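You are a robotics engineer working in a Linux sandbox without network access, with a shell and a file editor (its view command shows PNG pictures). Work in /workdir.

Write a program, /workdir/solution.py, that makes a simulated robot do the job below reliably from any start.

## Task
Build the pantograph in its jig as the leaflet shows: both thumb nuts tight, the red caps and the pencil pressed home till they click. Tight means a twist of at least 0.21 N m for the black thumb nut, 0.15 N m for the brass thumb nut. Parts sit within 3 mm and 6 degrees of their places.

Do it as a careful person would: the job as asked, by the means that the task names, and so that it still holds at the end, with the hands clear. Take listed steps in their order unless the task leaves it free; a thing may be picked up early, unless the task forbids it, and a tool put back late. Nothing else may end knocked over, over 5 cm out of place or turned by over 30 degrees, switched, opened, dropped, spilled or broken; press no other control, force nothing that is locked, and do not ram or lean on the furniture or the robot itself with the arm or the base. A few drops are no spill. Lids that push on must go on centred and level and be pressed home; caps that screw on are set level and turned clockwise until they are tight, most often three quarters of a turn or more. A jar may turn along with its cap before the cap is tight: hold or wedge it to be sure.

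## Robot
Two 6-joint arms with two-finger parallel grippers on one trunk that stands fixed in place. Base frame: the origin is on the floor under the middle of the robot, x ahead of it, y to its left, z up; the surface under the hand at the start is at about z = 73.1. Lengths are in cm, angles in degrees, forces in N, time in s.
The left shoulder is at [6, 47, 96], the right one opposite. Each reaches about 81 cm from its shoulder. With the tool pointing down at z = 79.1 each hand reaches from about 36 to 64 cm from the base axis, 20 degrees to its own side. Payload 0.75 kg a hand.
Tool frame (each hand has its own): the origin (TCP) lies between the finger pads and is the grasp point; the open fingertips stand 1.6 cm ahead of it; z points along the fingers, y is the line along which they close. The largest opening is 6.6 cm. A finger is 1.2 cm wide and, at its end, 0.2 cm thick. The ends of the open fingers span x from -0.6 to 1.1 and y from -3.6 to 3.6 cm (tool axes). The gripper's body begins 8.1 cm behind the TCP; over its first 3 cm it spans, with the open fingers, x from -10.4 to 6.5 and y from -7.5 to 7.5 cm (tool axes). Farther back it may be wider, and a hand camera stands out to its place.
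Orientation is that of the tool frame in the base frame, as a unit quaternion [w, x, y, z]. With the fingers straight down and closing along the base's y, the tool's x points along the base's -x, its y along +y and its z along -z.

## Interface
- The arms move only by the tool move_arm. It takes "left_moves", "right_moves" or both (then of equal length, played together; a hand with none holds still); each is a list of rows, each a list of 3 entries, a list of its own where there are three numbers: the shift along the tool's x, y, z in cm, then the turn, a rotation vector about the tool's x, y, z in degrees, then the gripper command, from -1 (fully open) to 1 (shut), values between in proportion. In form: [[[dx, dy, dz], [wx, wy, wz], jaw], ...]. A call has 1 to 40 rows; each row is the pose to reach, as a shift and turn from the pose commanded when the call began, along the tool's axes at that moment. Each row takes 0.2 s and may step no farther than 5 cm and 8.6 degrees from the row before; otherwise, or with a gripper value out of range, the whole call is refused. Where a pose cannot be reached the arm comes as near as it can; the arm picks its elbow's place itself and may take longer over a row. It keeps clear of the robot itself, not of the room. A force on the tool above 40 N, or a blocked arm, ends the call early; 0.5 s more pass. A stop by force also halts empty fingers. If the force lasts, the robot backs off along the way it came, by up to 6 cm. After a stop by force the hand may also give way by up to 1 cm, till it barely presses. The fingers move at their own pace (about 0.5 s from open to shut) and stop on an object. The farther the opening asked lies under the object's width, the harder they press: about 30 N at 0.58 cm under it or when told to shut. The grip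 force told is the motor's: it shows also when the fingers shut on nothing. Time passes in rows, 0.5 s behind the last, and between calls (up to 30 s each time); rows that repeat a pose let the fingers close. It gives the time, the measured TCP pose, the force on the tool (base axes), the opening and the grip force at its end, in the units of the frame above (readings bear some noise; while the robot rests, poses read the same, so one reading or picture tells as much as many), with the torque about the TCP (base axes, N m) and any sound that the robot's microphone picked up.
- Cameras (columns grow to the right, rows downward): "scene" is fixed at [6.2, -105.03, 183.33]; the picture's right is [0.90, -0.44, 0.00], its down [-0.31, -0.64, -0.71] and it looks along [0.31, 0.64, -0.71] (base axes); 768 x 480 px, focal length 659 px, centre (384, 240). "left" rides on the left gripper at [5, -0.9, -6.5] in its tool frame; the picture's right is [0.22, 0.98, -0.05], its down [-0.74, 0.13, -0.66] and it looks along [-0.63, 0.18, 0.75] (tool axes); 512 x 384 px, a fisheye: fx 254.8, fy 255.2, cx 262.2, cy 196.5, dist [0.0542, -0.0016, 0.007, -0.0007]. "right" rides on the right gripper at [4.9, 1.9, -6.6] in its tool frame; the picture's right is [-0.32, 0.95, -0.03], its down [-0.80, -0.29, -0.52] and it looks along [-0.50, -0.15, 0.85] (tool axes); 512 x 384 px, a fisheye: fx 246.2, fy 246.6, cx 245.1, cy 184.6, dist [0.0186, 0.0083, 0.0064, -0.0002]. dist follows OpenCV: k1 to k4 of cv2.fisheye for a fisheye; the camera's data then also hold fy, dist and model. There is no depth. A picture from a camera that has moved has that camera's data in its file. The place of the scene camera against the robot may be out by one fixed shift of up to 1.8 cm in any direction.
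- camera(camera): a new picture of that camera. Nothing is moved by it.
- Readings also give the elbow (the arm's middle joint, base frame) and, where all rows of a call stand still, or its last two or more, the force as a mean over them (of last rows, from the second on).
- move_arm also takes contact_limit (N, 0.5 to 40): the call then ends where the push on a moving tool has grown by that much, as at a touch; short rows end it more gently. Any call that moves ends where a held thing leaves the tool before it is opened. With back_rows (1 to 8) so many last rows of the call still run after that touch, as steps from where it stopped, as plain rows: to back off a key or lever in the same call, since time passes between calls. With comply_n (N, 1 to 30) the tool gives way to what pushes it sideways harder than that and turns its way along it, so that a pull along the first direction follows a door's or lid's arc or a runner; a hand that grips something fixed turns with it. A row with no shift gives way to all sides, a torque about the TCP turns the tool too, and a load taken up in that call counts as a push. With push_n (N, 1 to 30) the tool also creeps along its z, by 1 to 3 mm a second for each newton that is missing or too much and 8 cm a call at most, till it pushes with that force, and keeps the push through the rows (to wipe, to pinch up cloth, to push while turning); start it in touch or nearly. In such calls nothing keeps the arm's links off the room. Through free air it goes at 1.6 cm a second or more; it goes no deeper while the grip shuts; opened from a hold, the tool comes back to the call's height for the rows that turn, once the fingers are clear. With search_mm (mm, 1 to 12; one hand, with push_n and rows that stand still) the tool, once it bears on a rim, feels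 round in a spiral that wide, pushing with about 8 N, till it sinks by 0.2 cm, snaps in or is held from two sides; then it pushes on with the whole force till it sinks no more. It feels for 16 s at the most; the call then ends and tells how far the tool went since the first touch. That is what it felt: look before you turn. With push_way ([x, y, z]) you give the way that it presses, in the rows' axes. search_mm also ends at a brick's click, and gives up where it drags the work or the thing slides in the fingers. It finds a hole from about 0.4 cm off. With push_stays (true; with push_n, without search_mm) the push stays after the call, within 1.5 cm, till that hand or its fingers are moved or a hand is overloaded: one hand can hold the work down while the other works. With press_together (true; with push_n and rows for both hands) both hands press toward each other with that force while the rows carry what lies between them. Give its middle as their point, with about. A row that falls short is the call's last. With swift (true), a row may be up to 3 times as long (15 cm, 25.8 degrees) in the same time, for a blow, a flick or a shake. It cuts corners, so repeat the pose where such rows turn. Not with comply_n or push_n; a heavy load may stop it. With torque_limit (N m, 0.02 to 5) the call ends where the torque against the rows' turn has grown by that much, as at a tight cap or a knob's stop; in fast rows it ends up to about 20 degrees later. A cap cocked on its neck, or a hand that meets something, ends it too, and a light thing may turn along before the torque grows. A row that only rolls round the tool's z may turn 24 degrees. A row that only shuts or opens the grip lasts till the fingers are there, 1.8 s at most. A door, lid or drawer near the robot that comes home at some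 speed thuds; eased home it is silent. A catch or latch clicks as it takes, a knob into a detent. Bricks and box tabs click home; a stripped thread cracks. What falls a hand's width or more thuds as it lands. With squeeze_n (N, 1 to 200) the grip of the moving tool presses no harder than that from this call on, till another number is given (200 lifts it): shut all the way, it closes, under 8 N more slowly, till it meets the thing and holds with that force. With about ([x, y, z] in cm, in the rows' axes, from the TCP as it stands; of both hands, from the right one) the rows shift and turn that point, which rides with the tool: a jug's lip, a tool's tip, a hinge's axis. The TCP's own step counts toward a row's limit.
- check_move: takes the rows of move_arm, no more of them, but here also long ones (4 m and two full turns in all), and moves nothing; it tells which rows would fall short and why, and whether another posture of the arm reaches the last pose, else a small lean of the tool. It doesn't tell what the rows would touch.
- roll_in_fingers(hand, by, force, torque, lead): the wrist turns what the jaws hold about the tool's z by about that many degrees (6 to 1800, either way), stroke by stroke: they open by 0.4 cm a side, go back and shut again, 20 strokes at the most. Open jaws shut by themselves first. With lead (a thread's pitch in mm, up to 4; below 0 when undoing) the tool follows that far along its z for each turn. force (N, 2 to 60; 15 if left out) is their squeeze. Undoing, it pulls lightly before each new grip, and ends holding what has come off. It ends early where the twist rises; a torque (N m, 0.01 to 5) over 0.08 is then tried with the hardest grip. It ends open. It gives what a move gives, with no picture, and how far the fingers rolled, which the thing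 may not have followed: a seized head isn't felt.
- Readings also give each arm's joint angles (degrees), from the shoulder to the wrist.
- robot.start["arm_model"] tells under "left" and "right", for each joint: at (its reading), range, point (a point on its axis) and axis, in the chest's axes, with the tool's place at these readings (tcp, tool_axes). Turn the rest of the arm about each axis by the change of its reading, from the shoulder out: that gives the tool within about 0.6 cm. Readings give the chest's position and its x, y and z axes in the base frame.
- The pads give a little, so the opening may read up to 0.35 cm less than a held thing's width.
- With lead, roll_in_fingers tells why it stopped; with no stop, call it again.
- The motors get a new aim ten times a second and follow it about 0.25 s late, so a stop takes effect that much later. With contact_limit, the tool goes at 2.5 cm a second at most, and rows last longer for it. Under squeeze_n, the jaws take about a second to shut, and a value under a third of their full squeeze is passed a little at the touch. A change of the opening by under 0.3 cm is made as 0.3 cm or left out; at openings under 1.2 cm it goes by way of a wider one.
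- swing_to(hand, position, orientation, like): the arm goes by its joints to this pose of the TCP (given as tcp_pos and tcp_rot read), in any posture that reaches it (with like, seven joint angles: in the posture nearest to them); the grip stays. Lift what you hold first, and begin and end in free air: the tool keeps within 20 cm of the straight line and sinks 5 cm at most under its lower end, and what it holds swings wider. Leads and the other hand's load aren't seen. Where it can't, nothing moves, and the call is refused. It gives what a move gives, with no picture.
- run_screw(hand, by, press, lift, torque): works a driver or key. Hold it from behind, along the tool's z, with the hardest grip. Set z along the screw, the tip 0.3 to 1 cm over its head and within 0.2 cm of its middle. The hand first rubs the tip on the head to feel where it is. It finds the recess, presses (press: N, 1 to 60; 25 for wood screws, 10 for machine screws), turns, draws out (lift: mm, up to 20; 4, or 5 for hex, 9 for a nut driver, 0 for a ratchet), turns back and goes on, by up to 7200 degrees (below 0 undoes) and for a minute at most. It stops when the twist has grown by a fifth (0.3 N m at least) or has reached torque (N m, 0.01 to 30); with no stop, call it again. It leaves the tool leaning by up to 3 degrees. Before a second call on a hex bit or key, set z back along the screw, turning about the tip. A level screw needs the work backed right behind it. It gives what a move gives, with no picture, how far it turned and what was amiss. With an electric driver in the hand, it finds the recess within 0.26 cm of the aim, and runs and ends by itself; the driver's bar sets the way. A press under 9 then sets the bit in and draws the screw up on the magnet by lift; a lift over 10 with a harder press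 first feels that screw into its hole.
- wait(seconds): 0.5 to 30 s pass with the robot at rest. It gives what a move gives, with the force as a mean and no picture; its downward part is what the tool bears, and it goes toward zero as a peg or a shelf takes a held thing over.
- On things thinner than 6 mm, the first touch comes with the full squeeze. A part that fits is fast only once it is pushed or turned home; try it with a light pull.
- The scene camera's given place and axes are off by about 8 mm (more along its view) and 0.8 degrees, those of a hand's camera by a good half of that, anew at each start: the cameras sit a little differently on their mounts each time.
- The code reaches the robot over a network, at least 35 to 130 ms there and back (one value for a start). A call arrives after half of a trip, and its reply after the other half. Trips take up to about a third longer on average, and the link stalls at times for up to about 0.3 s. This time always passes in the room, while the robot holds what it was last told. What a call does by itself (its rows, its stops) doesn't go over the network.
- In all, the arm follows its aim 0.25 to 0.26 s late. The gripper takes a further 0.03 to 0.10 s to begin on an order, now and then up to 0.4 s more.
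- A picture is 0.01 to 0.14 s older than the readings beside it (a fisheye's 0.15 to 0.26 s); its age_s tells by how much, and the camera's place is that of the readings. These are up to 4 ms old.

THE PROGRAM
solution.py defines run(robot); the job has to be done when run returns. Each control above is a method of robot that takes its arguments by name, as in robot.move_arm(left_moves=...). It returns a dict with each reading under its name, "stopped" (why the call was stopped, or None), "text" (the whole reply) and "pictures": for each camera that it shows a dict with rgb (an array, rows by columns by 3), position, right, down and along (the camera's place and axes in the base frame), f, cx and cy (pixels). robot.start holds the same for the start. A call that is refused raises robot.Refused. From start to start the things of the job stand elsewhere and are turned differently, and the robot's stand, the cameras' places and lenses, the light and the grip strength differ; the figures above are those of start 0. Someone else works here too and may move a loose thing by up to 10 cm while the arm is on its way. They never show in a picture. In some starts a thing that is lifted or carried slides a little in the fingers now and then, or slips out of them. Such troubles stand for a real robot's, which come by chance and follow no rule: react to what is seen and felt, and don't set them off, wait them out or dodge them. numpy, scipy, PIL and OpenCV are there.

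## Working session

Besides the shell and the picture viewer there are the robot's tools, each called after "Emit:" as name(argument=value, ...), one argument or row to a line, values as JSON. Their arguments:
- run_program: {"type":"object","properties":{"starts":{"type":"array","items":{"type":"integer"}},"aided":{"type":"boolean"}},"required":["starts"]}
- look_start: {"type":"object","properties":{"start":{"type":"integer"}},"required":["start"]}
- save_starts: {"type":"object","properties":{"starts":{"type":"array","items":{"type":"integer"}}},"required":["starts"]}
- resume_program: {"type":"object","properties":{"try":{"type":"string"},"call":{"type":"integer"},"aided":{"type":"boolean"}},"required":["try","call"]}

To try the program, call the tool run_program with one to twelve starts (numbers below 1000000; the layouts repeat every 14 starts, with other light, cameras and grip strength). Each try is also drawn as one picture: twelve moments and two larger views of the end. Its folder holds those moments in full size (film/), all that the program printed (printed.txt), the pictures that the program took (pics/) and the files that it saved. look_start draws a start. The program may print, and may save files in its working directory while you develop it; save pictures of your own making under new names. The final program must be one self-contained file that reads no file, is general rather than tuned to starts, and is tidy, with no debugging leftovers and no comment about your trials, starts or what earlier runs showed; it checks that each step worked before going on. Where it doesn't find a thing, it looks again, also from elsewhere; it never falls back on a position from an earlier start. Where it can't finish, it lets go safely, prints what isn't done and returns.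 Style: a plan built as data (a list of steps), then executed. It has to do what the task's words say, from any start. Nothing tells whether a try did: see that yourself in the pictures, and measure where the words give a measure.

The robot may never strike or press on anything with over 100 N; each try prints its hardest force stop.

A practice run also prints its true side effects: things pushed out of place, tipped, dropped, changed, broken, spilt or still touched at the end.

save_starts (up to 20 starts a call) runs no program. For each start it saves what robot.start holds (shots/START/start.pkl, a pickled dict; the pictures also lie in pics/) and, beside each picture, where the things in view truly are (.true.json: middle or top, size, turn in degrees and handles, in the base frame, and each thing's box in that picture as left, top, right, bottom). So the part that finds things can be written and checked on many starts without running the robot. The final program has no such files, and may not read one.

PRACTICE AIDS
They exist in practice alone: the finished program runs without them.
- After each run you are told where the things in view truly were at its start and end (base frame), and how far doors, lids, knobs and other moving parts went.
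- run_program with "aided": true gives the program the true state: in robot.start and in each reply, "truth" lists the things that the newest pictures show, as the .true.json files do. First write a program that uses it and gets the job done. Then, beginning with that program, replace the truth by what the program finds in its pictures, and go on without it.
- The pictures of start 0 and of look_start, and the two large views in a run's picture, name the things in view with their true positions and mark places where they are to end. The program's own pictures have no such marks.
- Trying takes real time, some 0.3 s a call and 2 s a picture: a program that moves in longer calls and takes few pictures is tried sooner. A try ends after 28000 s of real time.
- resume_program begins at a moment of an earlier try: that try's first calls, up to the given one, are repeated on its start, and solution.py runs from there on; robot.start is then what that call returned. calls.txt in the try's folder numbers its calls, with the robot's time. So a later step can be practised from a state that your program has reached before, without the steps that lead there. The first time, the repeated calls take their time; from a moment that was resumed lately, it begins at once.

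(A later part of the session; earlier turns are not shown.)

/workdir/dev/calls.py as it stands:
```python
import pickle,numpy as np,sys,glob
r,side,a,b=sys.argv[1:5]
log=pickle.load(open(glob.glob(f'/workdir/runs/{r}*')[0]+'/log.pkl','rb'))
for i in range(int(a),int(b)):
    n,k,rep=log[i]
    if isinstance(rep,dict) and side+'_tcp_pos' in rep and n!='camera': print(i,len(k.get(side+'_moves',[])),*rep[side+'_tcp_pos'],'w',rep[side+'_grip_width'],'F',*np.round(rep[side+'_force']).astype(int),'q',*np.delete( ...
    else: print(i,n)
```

```bash
cd /workdir && cat dev/final.sh && dev/final.sh && wc -l solution.py && diff solution.py tmp/final_084.py && echo same; grep -n "#D\|open(" solution.py | head
```

```text
#!/bin/bash
cd /workdir; cat src/*.py | grep -v '#D$' > solution.py; python3 -m py_compile solution.py; python3 dev/lint.py; wc solution.py; date
long []
trail []
blank3 [] tight []
unused defs []
unused attrs set()
unused globals []
press_cap unused {'T'}
lead_in unused {'step'}
prints ['print("Clearing the hands:", trouble)', 'print("The pantograph is built.")', 'print("Stopped:", trouble)', 'print("Not done:", ", ".join(f"{step.part} at {\'-\'']
  2288  14479 117426 solution.py
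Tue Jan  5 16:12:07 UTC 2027
2288 solution.py
same
```

Emit:
run_program(
  starts=[132,133,134,135,136,137,138,139,140,141],
)

```text
start 132: the program ran to its end; ended at 2202 s after 1017 calls; force stops 0; side effects: none; picture: runs/086_start132/film.png
truly, at the start (base frame, cm): anchor block middle [61.2, -28.2, 74.5], turned 138.0 degrees; tracer pin middle [60.3, -40.1, 74.8], turned -66.0 degrees; pivot pin middle [43.7, -32.0, 74.8], turned 98.0 degrees; pivot pin middle [46.3, -38.7, 74.8], turned -134.0 degrees; pivot pin middle [49.0, -41.3, 74.8], turned 143.0 degrees; anchor bar middle [52.8, 40.9, 74.0], turned 165.0 degrees; pencil bar middle [51.9, 35.5, 74.8], turned 166.0 degrees; short bar middle [44.6, 32.2, 74.0], turned 179.0 degrees; short bar middle [43.1, 27.1, 74.0], turned 176.0 degrees; black thumb nut middle [65.5, -33.5, 73.8], turned 69.0 degrees; brass thumb nut middle [58.6, -33.7, 73.8], turned -96.0 degrees; pivot cap middle [49.0, -29.7, 73.7], turned 141.0 degrees; pivot cap middle [50.2, -36.5, 73.7], turned -127.0 degrees; pivot cap middle [55.1, -43.4, 73.7], turned 96.0 degrees; green pencil middle [66.7, -37.6, 77.9], turned -159.0 degrees; parts board middle [56.1, -35.0, 75.0], turned -69.0 degrees
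truly, at the end (base frame, cm): anchor block middle [46.2, 14.7, 74.8], turned -92.0 degrees; tracer pin middle [45.4, -3.7, 75.1], turned -3.0 degrees; anchor bar middle [56.8, 5.1, 75.1], turned -42.0 degrees; pencil bar middle [55.9, -13.2, 76.5], turned -142.0 degrees; short bar middle [51.1, 0.7, 75.7], turned 37.0 degrees; short bar middle [50.7, -8.4, 75.1], turned -42.0 degrees; black thumb nut middle [46.2, 14.7, 76.2], turned -114.0 degrees; brass thumb nut middle [45.4, -3.7, 76.8], turned 18.0 degrees; pivot cap middle [67.3, -4.5, 76.8], turned 46.0 degrees; pivot cap middle [56.7, 5.1, 76.8], turned 178.0 degrees; pivot cap middle [56.0, -13.2, 76.8], turned 138.0 degrees; green pencil middle [44.6, -21.9, 77.8], turned -116.0 degrees; parts board middle [51.9, 33.0, 73.0], turned -102.0 degrees; parts board middle [55.9, -34.9, 75.0], turned -69.0 degrees
The pantograph is built.

start 133: the program ran to its end; ended at 1878 s after 813 calls; force stops 0; side effects: none; picture: runs/086_start133/film.png
truly, at the start (base frame, cm): anchor block middle [65.0, -32.8, 75.0], turned -22.0 degrees; tracer pin middle [62.5, -47.2, 75.2], turned -77.0 degrees; pivot pin middle [47.6, -38.6, 75.3], turned 178.0 degrees; pivot pin middle [51.6, -46.3, 75.3], turned 76.0 degrees; pivot pin middle [53.3, -50.6, 75.3], turned -142.0 degrees; anchor bar middle [40.1, 34.7, 74.4], turned 177.0 degrees; pencil bar middle [40.2, 30.9, 75.2], turned 177.0 degrees; short bar middle [32.4, 25.5, 74.4], turned 0.0 degrees; short bar middle [32.9, 20.6, 74.4], turned -8.0 degrees; black thumb nut middle [68.0, -41.7, 74.2], turned 131.0 degrees; brass thumb nut middle [60.2, -40.9, 74.2], turned -113.0 degrees; pivot cap middle [53.1, -37.3, 74.2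], turned 94.0 degrees; pivot cap middle [53.2, -41.9, 74.2], turned 13.0 degrees; pivot cap middle [56.1, -48.9, 74.2], turned 153.0 degrees; green pencil middle [69.1, -45.7, 78.3], turned -167.0 degrees; parts board middle [59.1, -41.6, 75.4], turned -77.0 degrees
truly, at the end (base frame, cm): anchor block middle [43.2, 9.7, 75.3], turned 92.0 degrees; anchor bar middle [54.3, 1.3, 75.5], turned -37.0 degrees; pencil bar middle [55.4, -16.6, 76.9], turned -137.0 degrees; short bar middle [49.3, -3.4, 76.1], turned -137.0 degrees; short bar middle [49.7, -12.4, 75.5], turned 143.0 degrees; black thumb nut middle [43.2, 9.7, 76.6], turned 106.0 degrees; brass thumb nut middle [44.2, -8.2, 77.2], turned 54.0 degrees; pivot cap middle [65.5, -7.0, 77.2], turned -137.0 degrees; pivot cap middle [54.4, 1.3, 77.2], turned 127.0 degrees; pivot cap middle [55.3, -16.6, 77.2], turned -173.0 degrees; green pencil middle [45.2, -26.0, 78.2], turned -151.0 degrees; parts board middle [40.4, 27.7, 73.5], turned -94.0 degrees; parts board middle [59.2, -41.8, 75.4], turned -78.0 degrees
The pantograph is built.

start 134: the program ran to its end; ended at 1872 s after 910 calls; force stops 0; side effects: none; picture: runs/086_start134/film.png
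truly, at the start (base frame, cm): anchor block middle [67.6, -36.5, 74.8], turned -82.0 degrees; tracer pin middle [60.6, -45.4, 75.0], turned -106.0 degrees; pivot pin middle [53.0, -33.8, 75.1], turned -115.0 degrees; pivot pin middle [50.9, -39.1, 75.1], turned 3.0 degrees; pivot pin middle [52.5, -41.8, 75.1], turned -105.0 degrees; anchor bar middle [51.4, 40.8, 74.4], turned -175.0 degrees; pencil bar middle [52.5, 36.1, 75.1], turned -171.0 degrees; short bar middle [46.5, 29.6, 74.4], turned -3.0 degrees; short bar middle [47.5, 24.7, 74.4], turned -174.0 degrees; black thumb nut middle [67.0, -43.2, 74.1], turned -151.0 degrees; brass thumb nut middle [60.5, -39.8, 74.1], turned -21.0 degrees; pivot cap middle [58.0, -34.5, 74.0], turned 38.0 degrees; pivot cap middle [57.0, -37.3, 74.0], turned 61.0 degrees; pivot cap middle [55.9, -45.6, 74.0], turned 136.0 degrees; green pencil middle [66.6, -47.1, 77.9], turned 164.0 degrees; parts board middle [60.3, -39.3, 75.2], turned -106.0 degrees
truly, at the end (base frame, cm): anchor block middle [46.4, 13.9, 75.1], turned -91.0 degrees; tracer pin middle [46.0, -2.9, 75.3], turned -92.0 degrees; anchor bar middle [56.3, 5.3, 75.3], turned -41.0 degrees; pencil bar middle [55.9, -11.5, 76.6], turned -141.0 degrees; short bar middle [51.1, 1.2, 75.9], turned -141.0 degrees; short bar middle [51.0, -7.2, 75.3], turned -41.0 degrees; black thumb nut middle [46.4, 13.9, 76.3], turned 74.0 degrees; brass thumb nut middle [46.0, -2.9, 76.9], turned -174.0 degrees; pivot cap middle [66.0, -3.3, 76.9], turned 119.0 degrees; pivot cap middle [56.2, 5.3, 76.9], turned -164.0 degrees; pivot cap middle [55.9, -11.5, 76.9], turned 174.0 degrees; green pencil middle [45.7, -19.6, 77.8], turned -170.0 degrees; parts board middle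 [53.4, 33.8, 73.4], turned -81.0 degrees; parts board middle [60.2, -39.3, 75.2], turned -106.0 degrees
The pantograph is built.

start 135: the program ran to its end; ended at 1756 s after 770 calls; force stops 0; side effects: none; picture: runs/086_start135/film.png
truly, at the start (base frame, cm): anchor block middle [46.3, -32.0, 74.1], turned 160.0 degrees; tracer pin middle [36.3, -39.4, 74.4], turned -125.0 degrees; pivot pin middle [35.4, -23.0, 74.4], turned 37.0 degrees; pivot pin middle [31.0, -30.4, 74.4], turned -125.0 degrees; pivot pin middle [27.6, -33.5, 74.4], turned -100.0 degrees; anchor bar middle [49.7, 36.3, 74.0], turned 164.0 degrees; pencil bar middle [49.8, 30.6, 74.6], turned 163.0 degrees; short bar middle [41.2, 28.6, 74.0], turned -10.0 degrees; short bar middle [41.2, 23.9, 74.0], turned 161.0 degrees; black thumb nut middle [42.4, -38.1, 73.5], turned -73.0 degrees; brass thumb nut middle [40.2, -32.9, 73.5], turned -109.0 degrees; pivot cap middle [38.5, -26.0, 73.4], turned 167.0 degrees; pivot cap middle [34.3, -31.9, 73.4], turned -137.0 degrees; pivot cap middle [30.9, -36.6, 73.4], turned -78.0 degrees; green pencil middle [41.2, -42.9, 77.1], turned 145.0 degrees; parts board middle [38.0, -33.8, 74.5], turned -125.0 degrees
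truly, at the end (base frame, cm): anchor block middle [44.1, 8.6, 74.4], turned -85.0 degrees; anchor bar middle [54.4, 1.4, 74.6], turned -35.0 degrees; pencil bar middle [55.8, -14.5, 75.9], turned -135.0 degrees; short bar middle [50.0, -3.0, 75.2], turned -135.0 degrees; short bar middle [50.7, -11.0, 74.6], turned -35.0 degrees; black thumb nut middle [44.1, 8.6, 75.6], turned -17.0 degrees; brass thumb nut middle [45.6, -7.4, 76.2], turned -23.0 degrees; pivot cap middle [64.6, -5.7, 76.1], turned -100.0 degrees; pivot cap middle [54.4, 1.5, 76.1], turned -30.0 degrees; pivot cap middle [55.8, -14.5, 76.1], turned -53.0 degrees; green pencil middle [47.0, -23.3, 77.1], turned 179.0 degrees; parts board middle [38.0, -33.8, 74.5], turned -125.0 degrees; parts board middle [48.9, 29.4, 73.0], turned -103.0 degrees
The pantograph is built.

start 136: the program ran to its end; ended at 1755 s after 775 calls; force stops 0; side effects: none; picture: runs/086_start136/film.png
truly, at the start (base frame, cm): anchor block middle [72.1, -30.3, 74.6], turned -92.0 degrees; tracer pin middle [69.1, -42.8, 74.9], turned 103.0 degrees; pivot pin middle [53.7, -33.5, 75.0], turned 35.0 degrees; pivot pin middle [55.8, -37.7, 75.0], turned -71.0 degrees; pivot pin middle [58.4, -44.2, 75.0], turned -104.0 degrees; anchor bar middle [53.8, 41.6, 74.2], turned 18.0 degrees; pencil bar middle [55.0, 36.5, 75.0], turned -163.0 degrees; short bar middle [49.7, 29.5, 74.2], turned 13.0 degrees; short bar middle [51.4, 24.8, 74.2], turned 19.0 degrees; black thumb nut middle [74.9, -36.0, 73.9], turned -179.0 degrees; brass thumb nut middle [66.8, -36.1, 73.9], turned 70.0 degrees; pivot cap middle [60.2, -34.3, 73.8], turned 16.0 degrees; pivot cap middle [60.9, -39.7,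 73.8], turned 72.0 degrees; pivot cap middle [64.4, -45.1, 73.8], turned -125.0 degrees; green pencil middle [75.7, -40.8, 78.1], turned -164.0 degrees; parts board middle [65.2, -37.2, 75.1], turned -74.0 degrees
truly, at the end (base frame, cm): anchor block middle [44.5, 12.3, 75.0], turned -85.0 degrees; tracer pin middle [46.1, -6.2, 75.3], turned -178.0 degrees; anchor bar middle [56.3, 4.0, 75.2], turned -35.0 degrees; pencil bar middle [57.8, -14.5, 76.6], turned -135.0 degrees; short bar middle [51.2, -1.1, 75.9], turned -135.0 degrees; short bar middle [52.0, -10.4, 75.2], turned -35.0 degrees; black thumb nut middle [44.5, 12.3, 76.3], turned -133.0 degrees; brass thumb nut middle [46.1, -6.2, 77.0], turned 41.0 degrees; pivot cap middle [68.1, -4.3, 77.0], turned 116.0 degrees; pivot cap middle [56.3, 4.0, 77.0], turned 42.0 degrees; pivot cap middle [57.9, -14.5, 77.0], turned -77.0 degrees; green pencil middle [47.6, -24.6, 78.0], turned -147.0 degrees; parts board middle [56.2, 34.3, 73.2], turned -73.0 degrees
The pantograph is built.

start 137: the program ran to its end; ended at 1729 s after 759 calls; force stops 0; side effects: none; picture: runs/086_start137/film.png
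truly, at the start (base frame, cm): anchor block middle [52.0, -32.8, 74.5], turned -82.0 degrees; tracer pin middle [49.0, -42.7, 74.8], turned 95.0 degrees; pivot pin middle [37.2, -33.4, 74.8], turned 135.0 degrees; pivot pin middle [39.7, -38.0, 74.8], turned -46.0 degrees; pivot pin middle [39.6, -43.3, 74.8], turned 36.0 degrees; anchor bar middle [71.9, 31.9, 74.3], turned 178.0 degrees; pencil bar middle [70.8, 28.1, 75.0], turned 178.0 degrees; short bar middle [65.7, 23.2, 74.3], turned -8.0 degrees; short bar middle [64.5, 18.9, 74.3], turned -15.0 degrees; black thumb nut middle [54.9, -38.8, 73.8], turned -80.0 degrees; brass thumb nut middle [48.3, -38.5, 73.8], turned 26.0 degrees; pivot cap middle [41.4, -33.6, 73.8], turned -92.0 degrees; pivot cap middle [43.3, -39.3, 73.8], turned 64.0 degrees; pivot cap middle [43.1, -44.1, 73.8], turned -60.0 degrees; green pencil middle [55.3, -42.1, 77.7], turned -175.0 degrees; parts board middle [46.5, -37.0, 75.0], turned -85.0 degrees
truly, at the end (base frame, cm): anchor block middle [47.6, 11.7, 74.8], turned -96.0 degrees; anchor bar middle [56.8, 2.3, 75.1], turned -46.0 degrees; pencil bar middle [55.1, -14.6, 76.3], turned -146.0 degrees; short bar middle [51.4, -1.4, 75.6], turned -145.0 degrees; short bar middle [50.5, -9.9, 75.1], turned -45.0 degrees; black thumb nut middle [47.6, 11.7, 76.1], turned 3.0 degrees; brass thumb nut middle [46.0, -5.2, 76.7], turned 53.0 degrees; pivot cap middle [65.9, -7.2, 76.6], turned 6.0 degrees; pivot cap middle [56.8, 2.3, 76.6], turned 3.0 degrees; pivot cap middle [55.1, -14.5, 76.6], turned -36.0 degrees; green pencil middle [44.2, -21.9, 77.6], turned -171.0 degrees; parts board middle [46.4, -37.0, 75.0], turned -85.0 degrees
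The pantograph is built.

start 138: the program ran to its end; ended at 1850 s after 839 calls; force stops 0; side effects: none; picture: runs/086_start138/film.png
truly, at the start (base frame, cm): anchor block middle [65.8, -32.2, 75.4], turned 66.0 degrees; tracer pin middle [60.3, -45.6, 75.7], turned 85.0 degrees; pivot pin middle [49.3, -32.9, 75.7], turned -114.0 degrees; pivot pin middle [50.6, -40.4, 75.7], turned -156.0 degrees; pivot pin middle [47.4, -42.7, 75.7], turned 139.0 degrees; anchor bar middle [45.3, 41.6, 74.9], turned 8.0 degrees; pencil bar middle [46.3, 37.3, 75.7], turned -170.0 degrees; short bar middle [39.1, 30.2, 74.9], turned -163.0 degrees; short bar middle [39.4, 25.1, 74.9], turned 27.0 degrees; black thumb nut middle [64.7, -41.3, 74.6], turned 76.0 degrees; brass thumb nut middle [59.2, -37.5, 74.6], turned 119.0 degrees; pivot cap middle [55.3, -35.2, 74.6], turned -74.0 degrees; pivot cap middle [56.1, -39.0, 74.6], turned -39.0 degrees; pivot cap middle [53.9, -43.5, 74.6], turned 49.0 degrees; green pencil middle [68.7, -46.5, 78.8], turned 33.0 degrees; parts board middle [58.8, -39.0, 75.9], turned -95.0 degrees
truly, at the end (base frame, cm): anchor block middle [42.0, 12.6, 75.7], turned 95.0 degrees; anchor bar middle [54.1, 4.4, 76.0], turned -34.0 degrees; pencil bar middle [56.1, -14.1, 77.4], turned -134.0 degrees; short bar middle [49.0, -0.8, 76.6], turned 46.0 degrees; short bar middle [49.9, -10.0, 76.0], turned 146.0 degrees; black thumb nut middle [42.0, 12.6, 77.1], turned 114.0 degrees; brass thumb nut middle [44.0, -6.0, 77.8], turned -2.0 degrees; pivot cap middle [66.1, -3.6, 77.7], turned 58.0 degrees; pivot cap middle [54.1, 4.4, 77.7], turned -81.0 degrees; pivot cap middle [56.1, -14.1, 77.7], turned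 72.0 degrees; green pencil middle [46.0, -24.6, 78.8], turned 73.0 degrees; parts board middle [46.1, 33.9, 73.9], turned -85.0 degrees; parts board middle [58.8, -39.0, 75.9], turned -95.0 degrees
The pantograph is built.

start 139: the program ran to its end; ended at 1651 s after 735 calls; force stops 0; side effects: none; picture: runs/086_start139/film.png
truly, at the start (base frame, cm): anchor block middle [63.1, -37.7, 74.9], turned -148.0 degrees; tracer pin middle [58.4, -48.5, 75.1], turned -92.0 degrees; pivot pin middle [48.9, -38.3, 75.2], turned 164.0 degrees; pivot pin middle [45.8, -41.1, 75.2], turned -68.0 degrees; pivot pin middle [46.9, -46.2, 75.2], turned 179.0 degrees; anchor bar middle [51.2, 38.3, 74.3], turned 178.0 degrees; pencil bar middle [50.7, 32.5, 75.0], turned 176.0 degrees; short bar middle [44.7, 28.6, 74.3], turned 171.0 degrees; short bar middle [45.0, 23.2, 74.3], turned -19.0 degrees; black thumb nut middle [65.2, -44.7, 74.1], turned 96.0 degrees; brass thumb nut middle [56.4, -42.1, 74.1], turned -13.0 degrees; pivot cap middle [51.6, -36.3, 74.1], turned 85.0 degrees; pivot cap middle [51.3, -39.8, 74.1], turned -7.0 degrees; pivot cap middle [51.0, -45.5, 74.1], turned 120.0 degrees; green pencil middle [65.1, -48.8, 78.2], turned 178.0 degrees; parts board middle [56.5, -42.3, 75.3], turned -92.0 degrees
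truly, at the end (base frame, cm): anchor block middle [46.2, 12.8, 75.2], turned -94.0 degrees; anchor bar middle [56.3, 3.0, 75.4], turned -45.0 degrees; pencil bar middle [54.9, -15.0, 76.8], turned -144.0 degrees; short bar middle [50.6, -1.0, 76.0], turned 35.0 degrees; short bar middle [49.9, -10.0, 75.4], turned 135.0 degrees; black thumb nut middle [46.2, 12.8, 76.5], turned -150.0 degrees; brass thumb nut middle [44.9, -5.1, 77.1], turned 99.0 degrees; pivot cap middle [66.2, -6.7, 77.1], turned -134.0 degrees; pivot cap middle [56.3, 3.0, 77.1], turned 165.0 degrees; pivot cap middle [54.9, -14.9, 77.1], turned 114.0 degrees; green pencil middle [43.5, -23.1, 78.1], turned -146.0 degrees; parts board middle [56.5, -42.2, 75.3], turned -92.0 degrees; parts board middle [51.4, 30.8, 73.4], turned -91.0 degrees
The pantograph is built.

start 140: the program ran to its end; ended at 1922 s after 910 calls; force stops 0; side effects: none; picture: runs/086_start140/film.png
truly, at the start (base frame, cm): anchor block middle [55.3, -42.8, 75.3], turned 87.0 degrees; tracer pin middle [47.1, -54.4, 75.6], turned -104.0 degrees; pivot pin middle [37.7, -37.4, 75.6], turned 173.0 degrees; pivot pin middle [39.0, -45.3, 75.6], turned -62.0 degrees; pivot pin middle [35.4, -49.3, 75.6], turned -35.0 degrees; anchor bar middle [60.8, 34.8, 74.9], turned -32.0 degrees; pencil bar middle [59.5, 30.5, 75.7], turned 147.0 degrees; short bar middle [51.1, 27.9, 74.9], turned 152.0 degrees; short bar middle [49.9, 23.8, 74.9], turned 147.0 degrees; black thumb nut middle [53.8, -49.4, 74.6], turned 120.0 degrees; brass thumb nut middle [47.5, -46.0, 74.6], turned 23.0 degrees; pivot cap middle [45.5, -39.5, 74.5], turned -75.0 degrees; pivot cap middle [43.8, -47.6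, 74.5], turned -125.0 degrees; pivot cap middle [41.0, -54.3, 74.5], turned -140.0 degrees; green pencil middle [53.9, -56.1, 78.8], turned 166.0 degrees; parts board middle [46.6, -47.7, 75.8], turned -104.0 degrees
truly, at the end (base frame, cm): anchor block middle [44.5, 7.1, 75.6], turned -88.0 degrees; tracer pin middle [45.4, -11.4, 75.9], turned -90.0 degrees; pivot pin middle [56.8, -20.2, 76.0], turned 2.0 degrees; anchor bar middle [56.0, -1.7, 75.9], turned -37.0 degrees; pencil bar middle [56.8, -20.2, 77.3], turned -137.0 degrees; short bar middle [50.7, -6.6, 76.5], turned 43.0 degrees; short bar middle [51.1, -15.9, 75.9], turned -37.0 degrees; black thumb nut middle [44.5, 7.1, 77.0], turned 149.0 degrees; brass thumb nut middle [45.4, -11.4, 77.7], turned -148.0 degrees; pivot cap middle [67.4, -10.3, 77.6], turned 90.0 degrees; pivot cap middle [55.9, -1.6, 77.6], turned -159.0 degrees; pivot cap middle [56.8, -20.2, 77.6], turned -92.0 degrees; green pencil middle [46.3, -30.0, 78.7], turned -161.0 degrees; parts board middle [46.6, -47.7, 75.8], turned -104.0 degrees
The pantograph is built.

start 141: the program ran to its end; ended at 2111 s after 1024 calls; force stops 0; side effects: none; picture: runs/086_start141/film.png
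truly, at the start (base frame, cm): anchor block middle [46.1, -28.7, 74.2], turned 151.0 degrees; tracer pin middle [48.4, -41.8, 74.5], turned 29.0 degrees; pivot pin middle [34.2, -36.0, 74.6], turned 84.0 degrees; pivot pin middle [35.1, -41.1, 74.6], turned 103.0 degrees; pivot pin middle [37.5, -46.1, 74.6], turned -9.0 degrees; anchor bar middle [64.6, 43.0, 73.7], turned 163.0 degrees; pencil bar middle [63.4, 38.4, 74.5], turned 163.0 degrees; short bar middle [55.2, 36.4, 73.7], turned -10.0 degrees; short bar middle [53.9, 31.3, 73.7], turned 159.0 degrees; black thumb nut middle [50.0, -35.9, 73.5], turned -115.0 degrees; brass thumb nut middle [45.3, -38.4, 73.5], turned -116.0 degrees; pivot cap middle [35.2, -32.9, 73.4], turned 64.0 degrees; pivot cap middle [40.7, -40.7, 73.4], turned 116.0 degrees; pivot cap middle [44.3, -45.0, 73.4], turned -172.0 degrees; green pencil middle [54.3, -38.2, 77.6], turned -149.0 degrees; parts board middle [43.3, -37.4, 74.7], turned -59.0 degrees
truly, at the end (base frame, cm): anchor block middle [46.4, 16.5, 74.5], turned -93.0 degrees; anchor bar middle [57.2, 6.9, 74.8], turned -42.0 degrees; pencil bar middle [56.5, -11.4, 76.2], turned -142.0 degrees; short bar middle [51.5, 2.5, 75.4], turned -142.0 degrees; short bar middle [51.2, -6.6, 74.8], turned 138.0 degrees; black thumb nut middle [46.4, 16.5, 75.9], turned -157.0 degrees; brass thumb nut middle [45.8, -1.9, 76.5], turned -110.0 degrees; pivot cap middle [67.8, -2.6, 76.5], turned 179.0 degrees; pivot cap middle [57.2, 6.9, 76.5], turned 52.0 degrees; pivot cap middle [56.5, -11.5, 76.5], turned -139.0 degrees; green pencil middle [45.2, -20.3, 77.6], turned -114.0 degrees; parts board middle [43.2, -37.5, 74.7], turned -59.0 degrees
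The pantograph is built.
```

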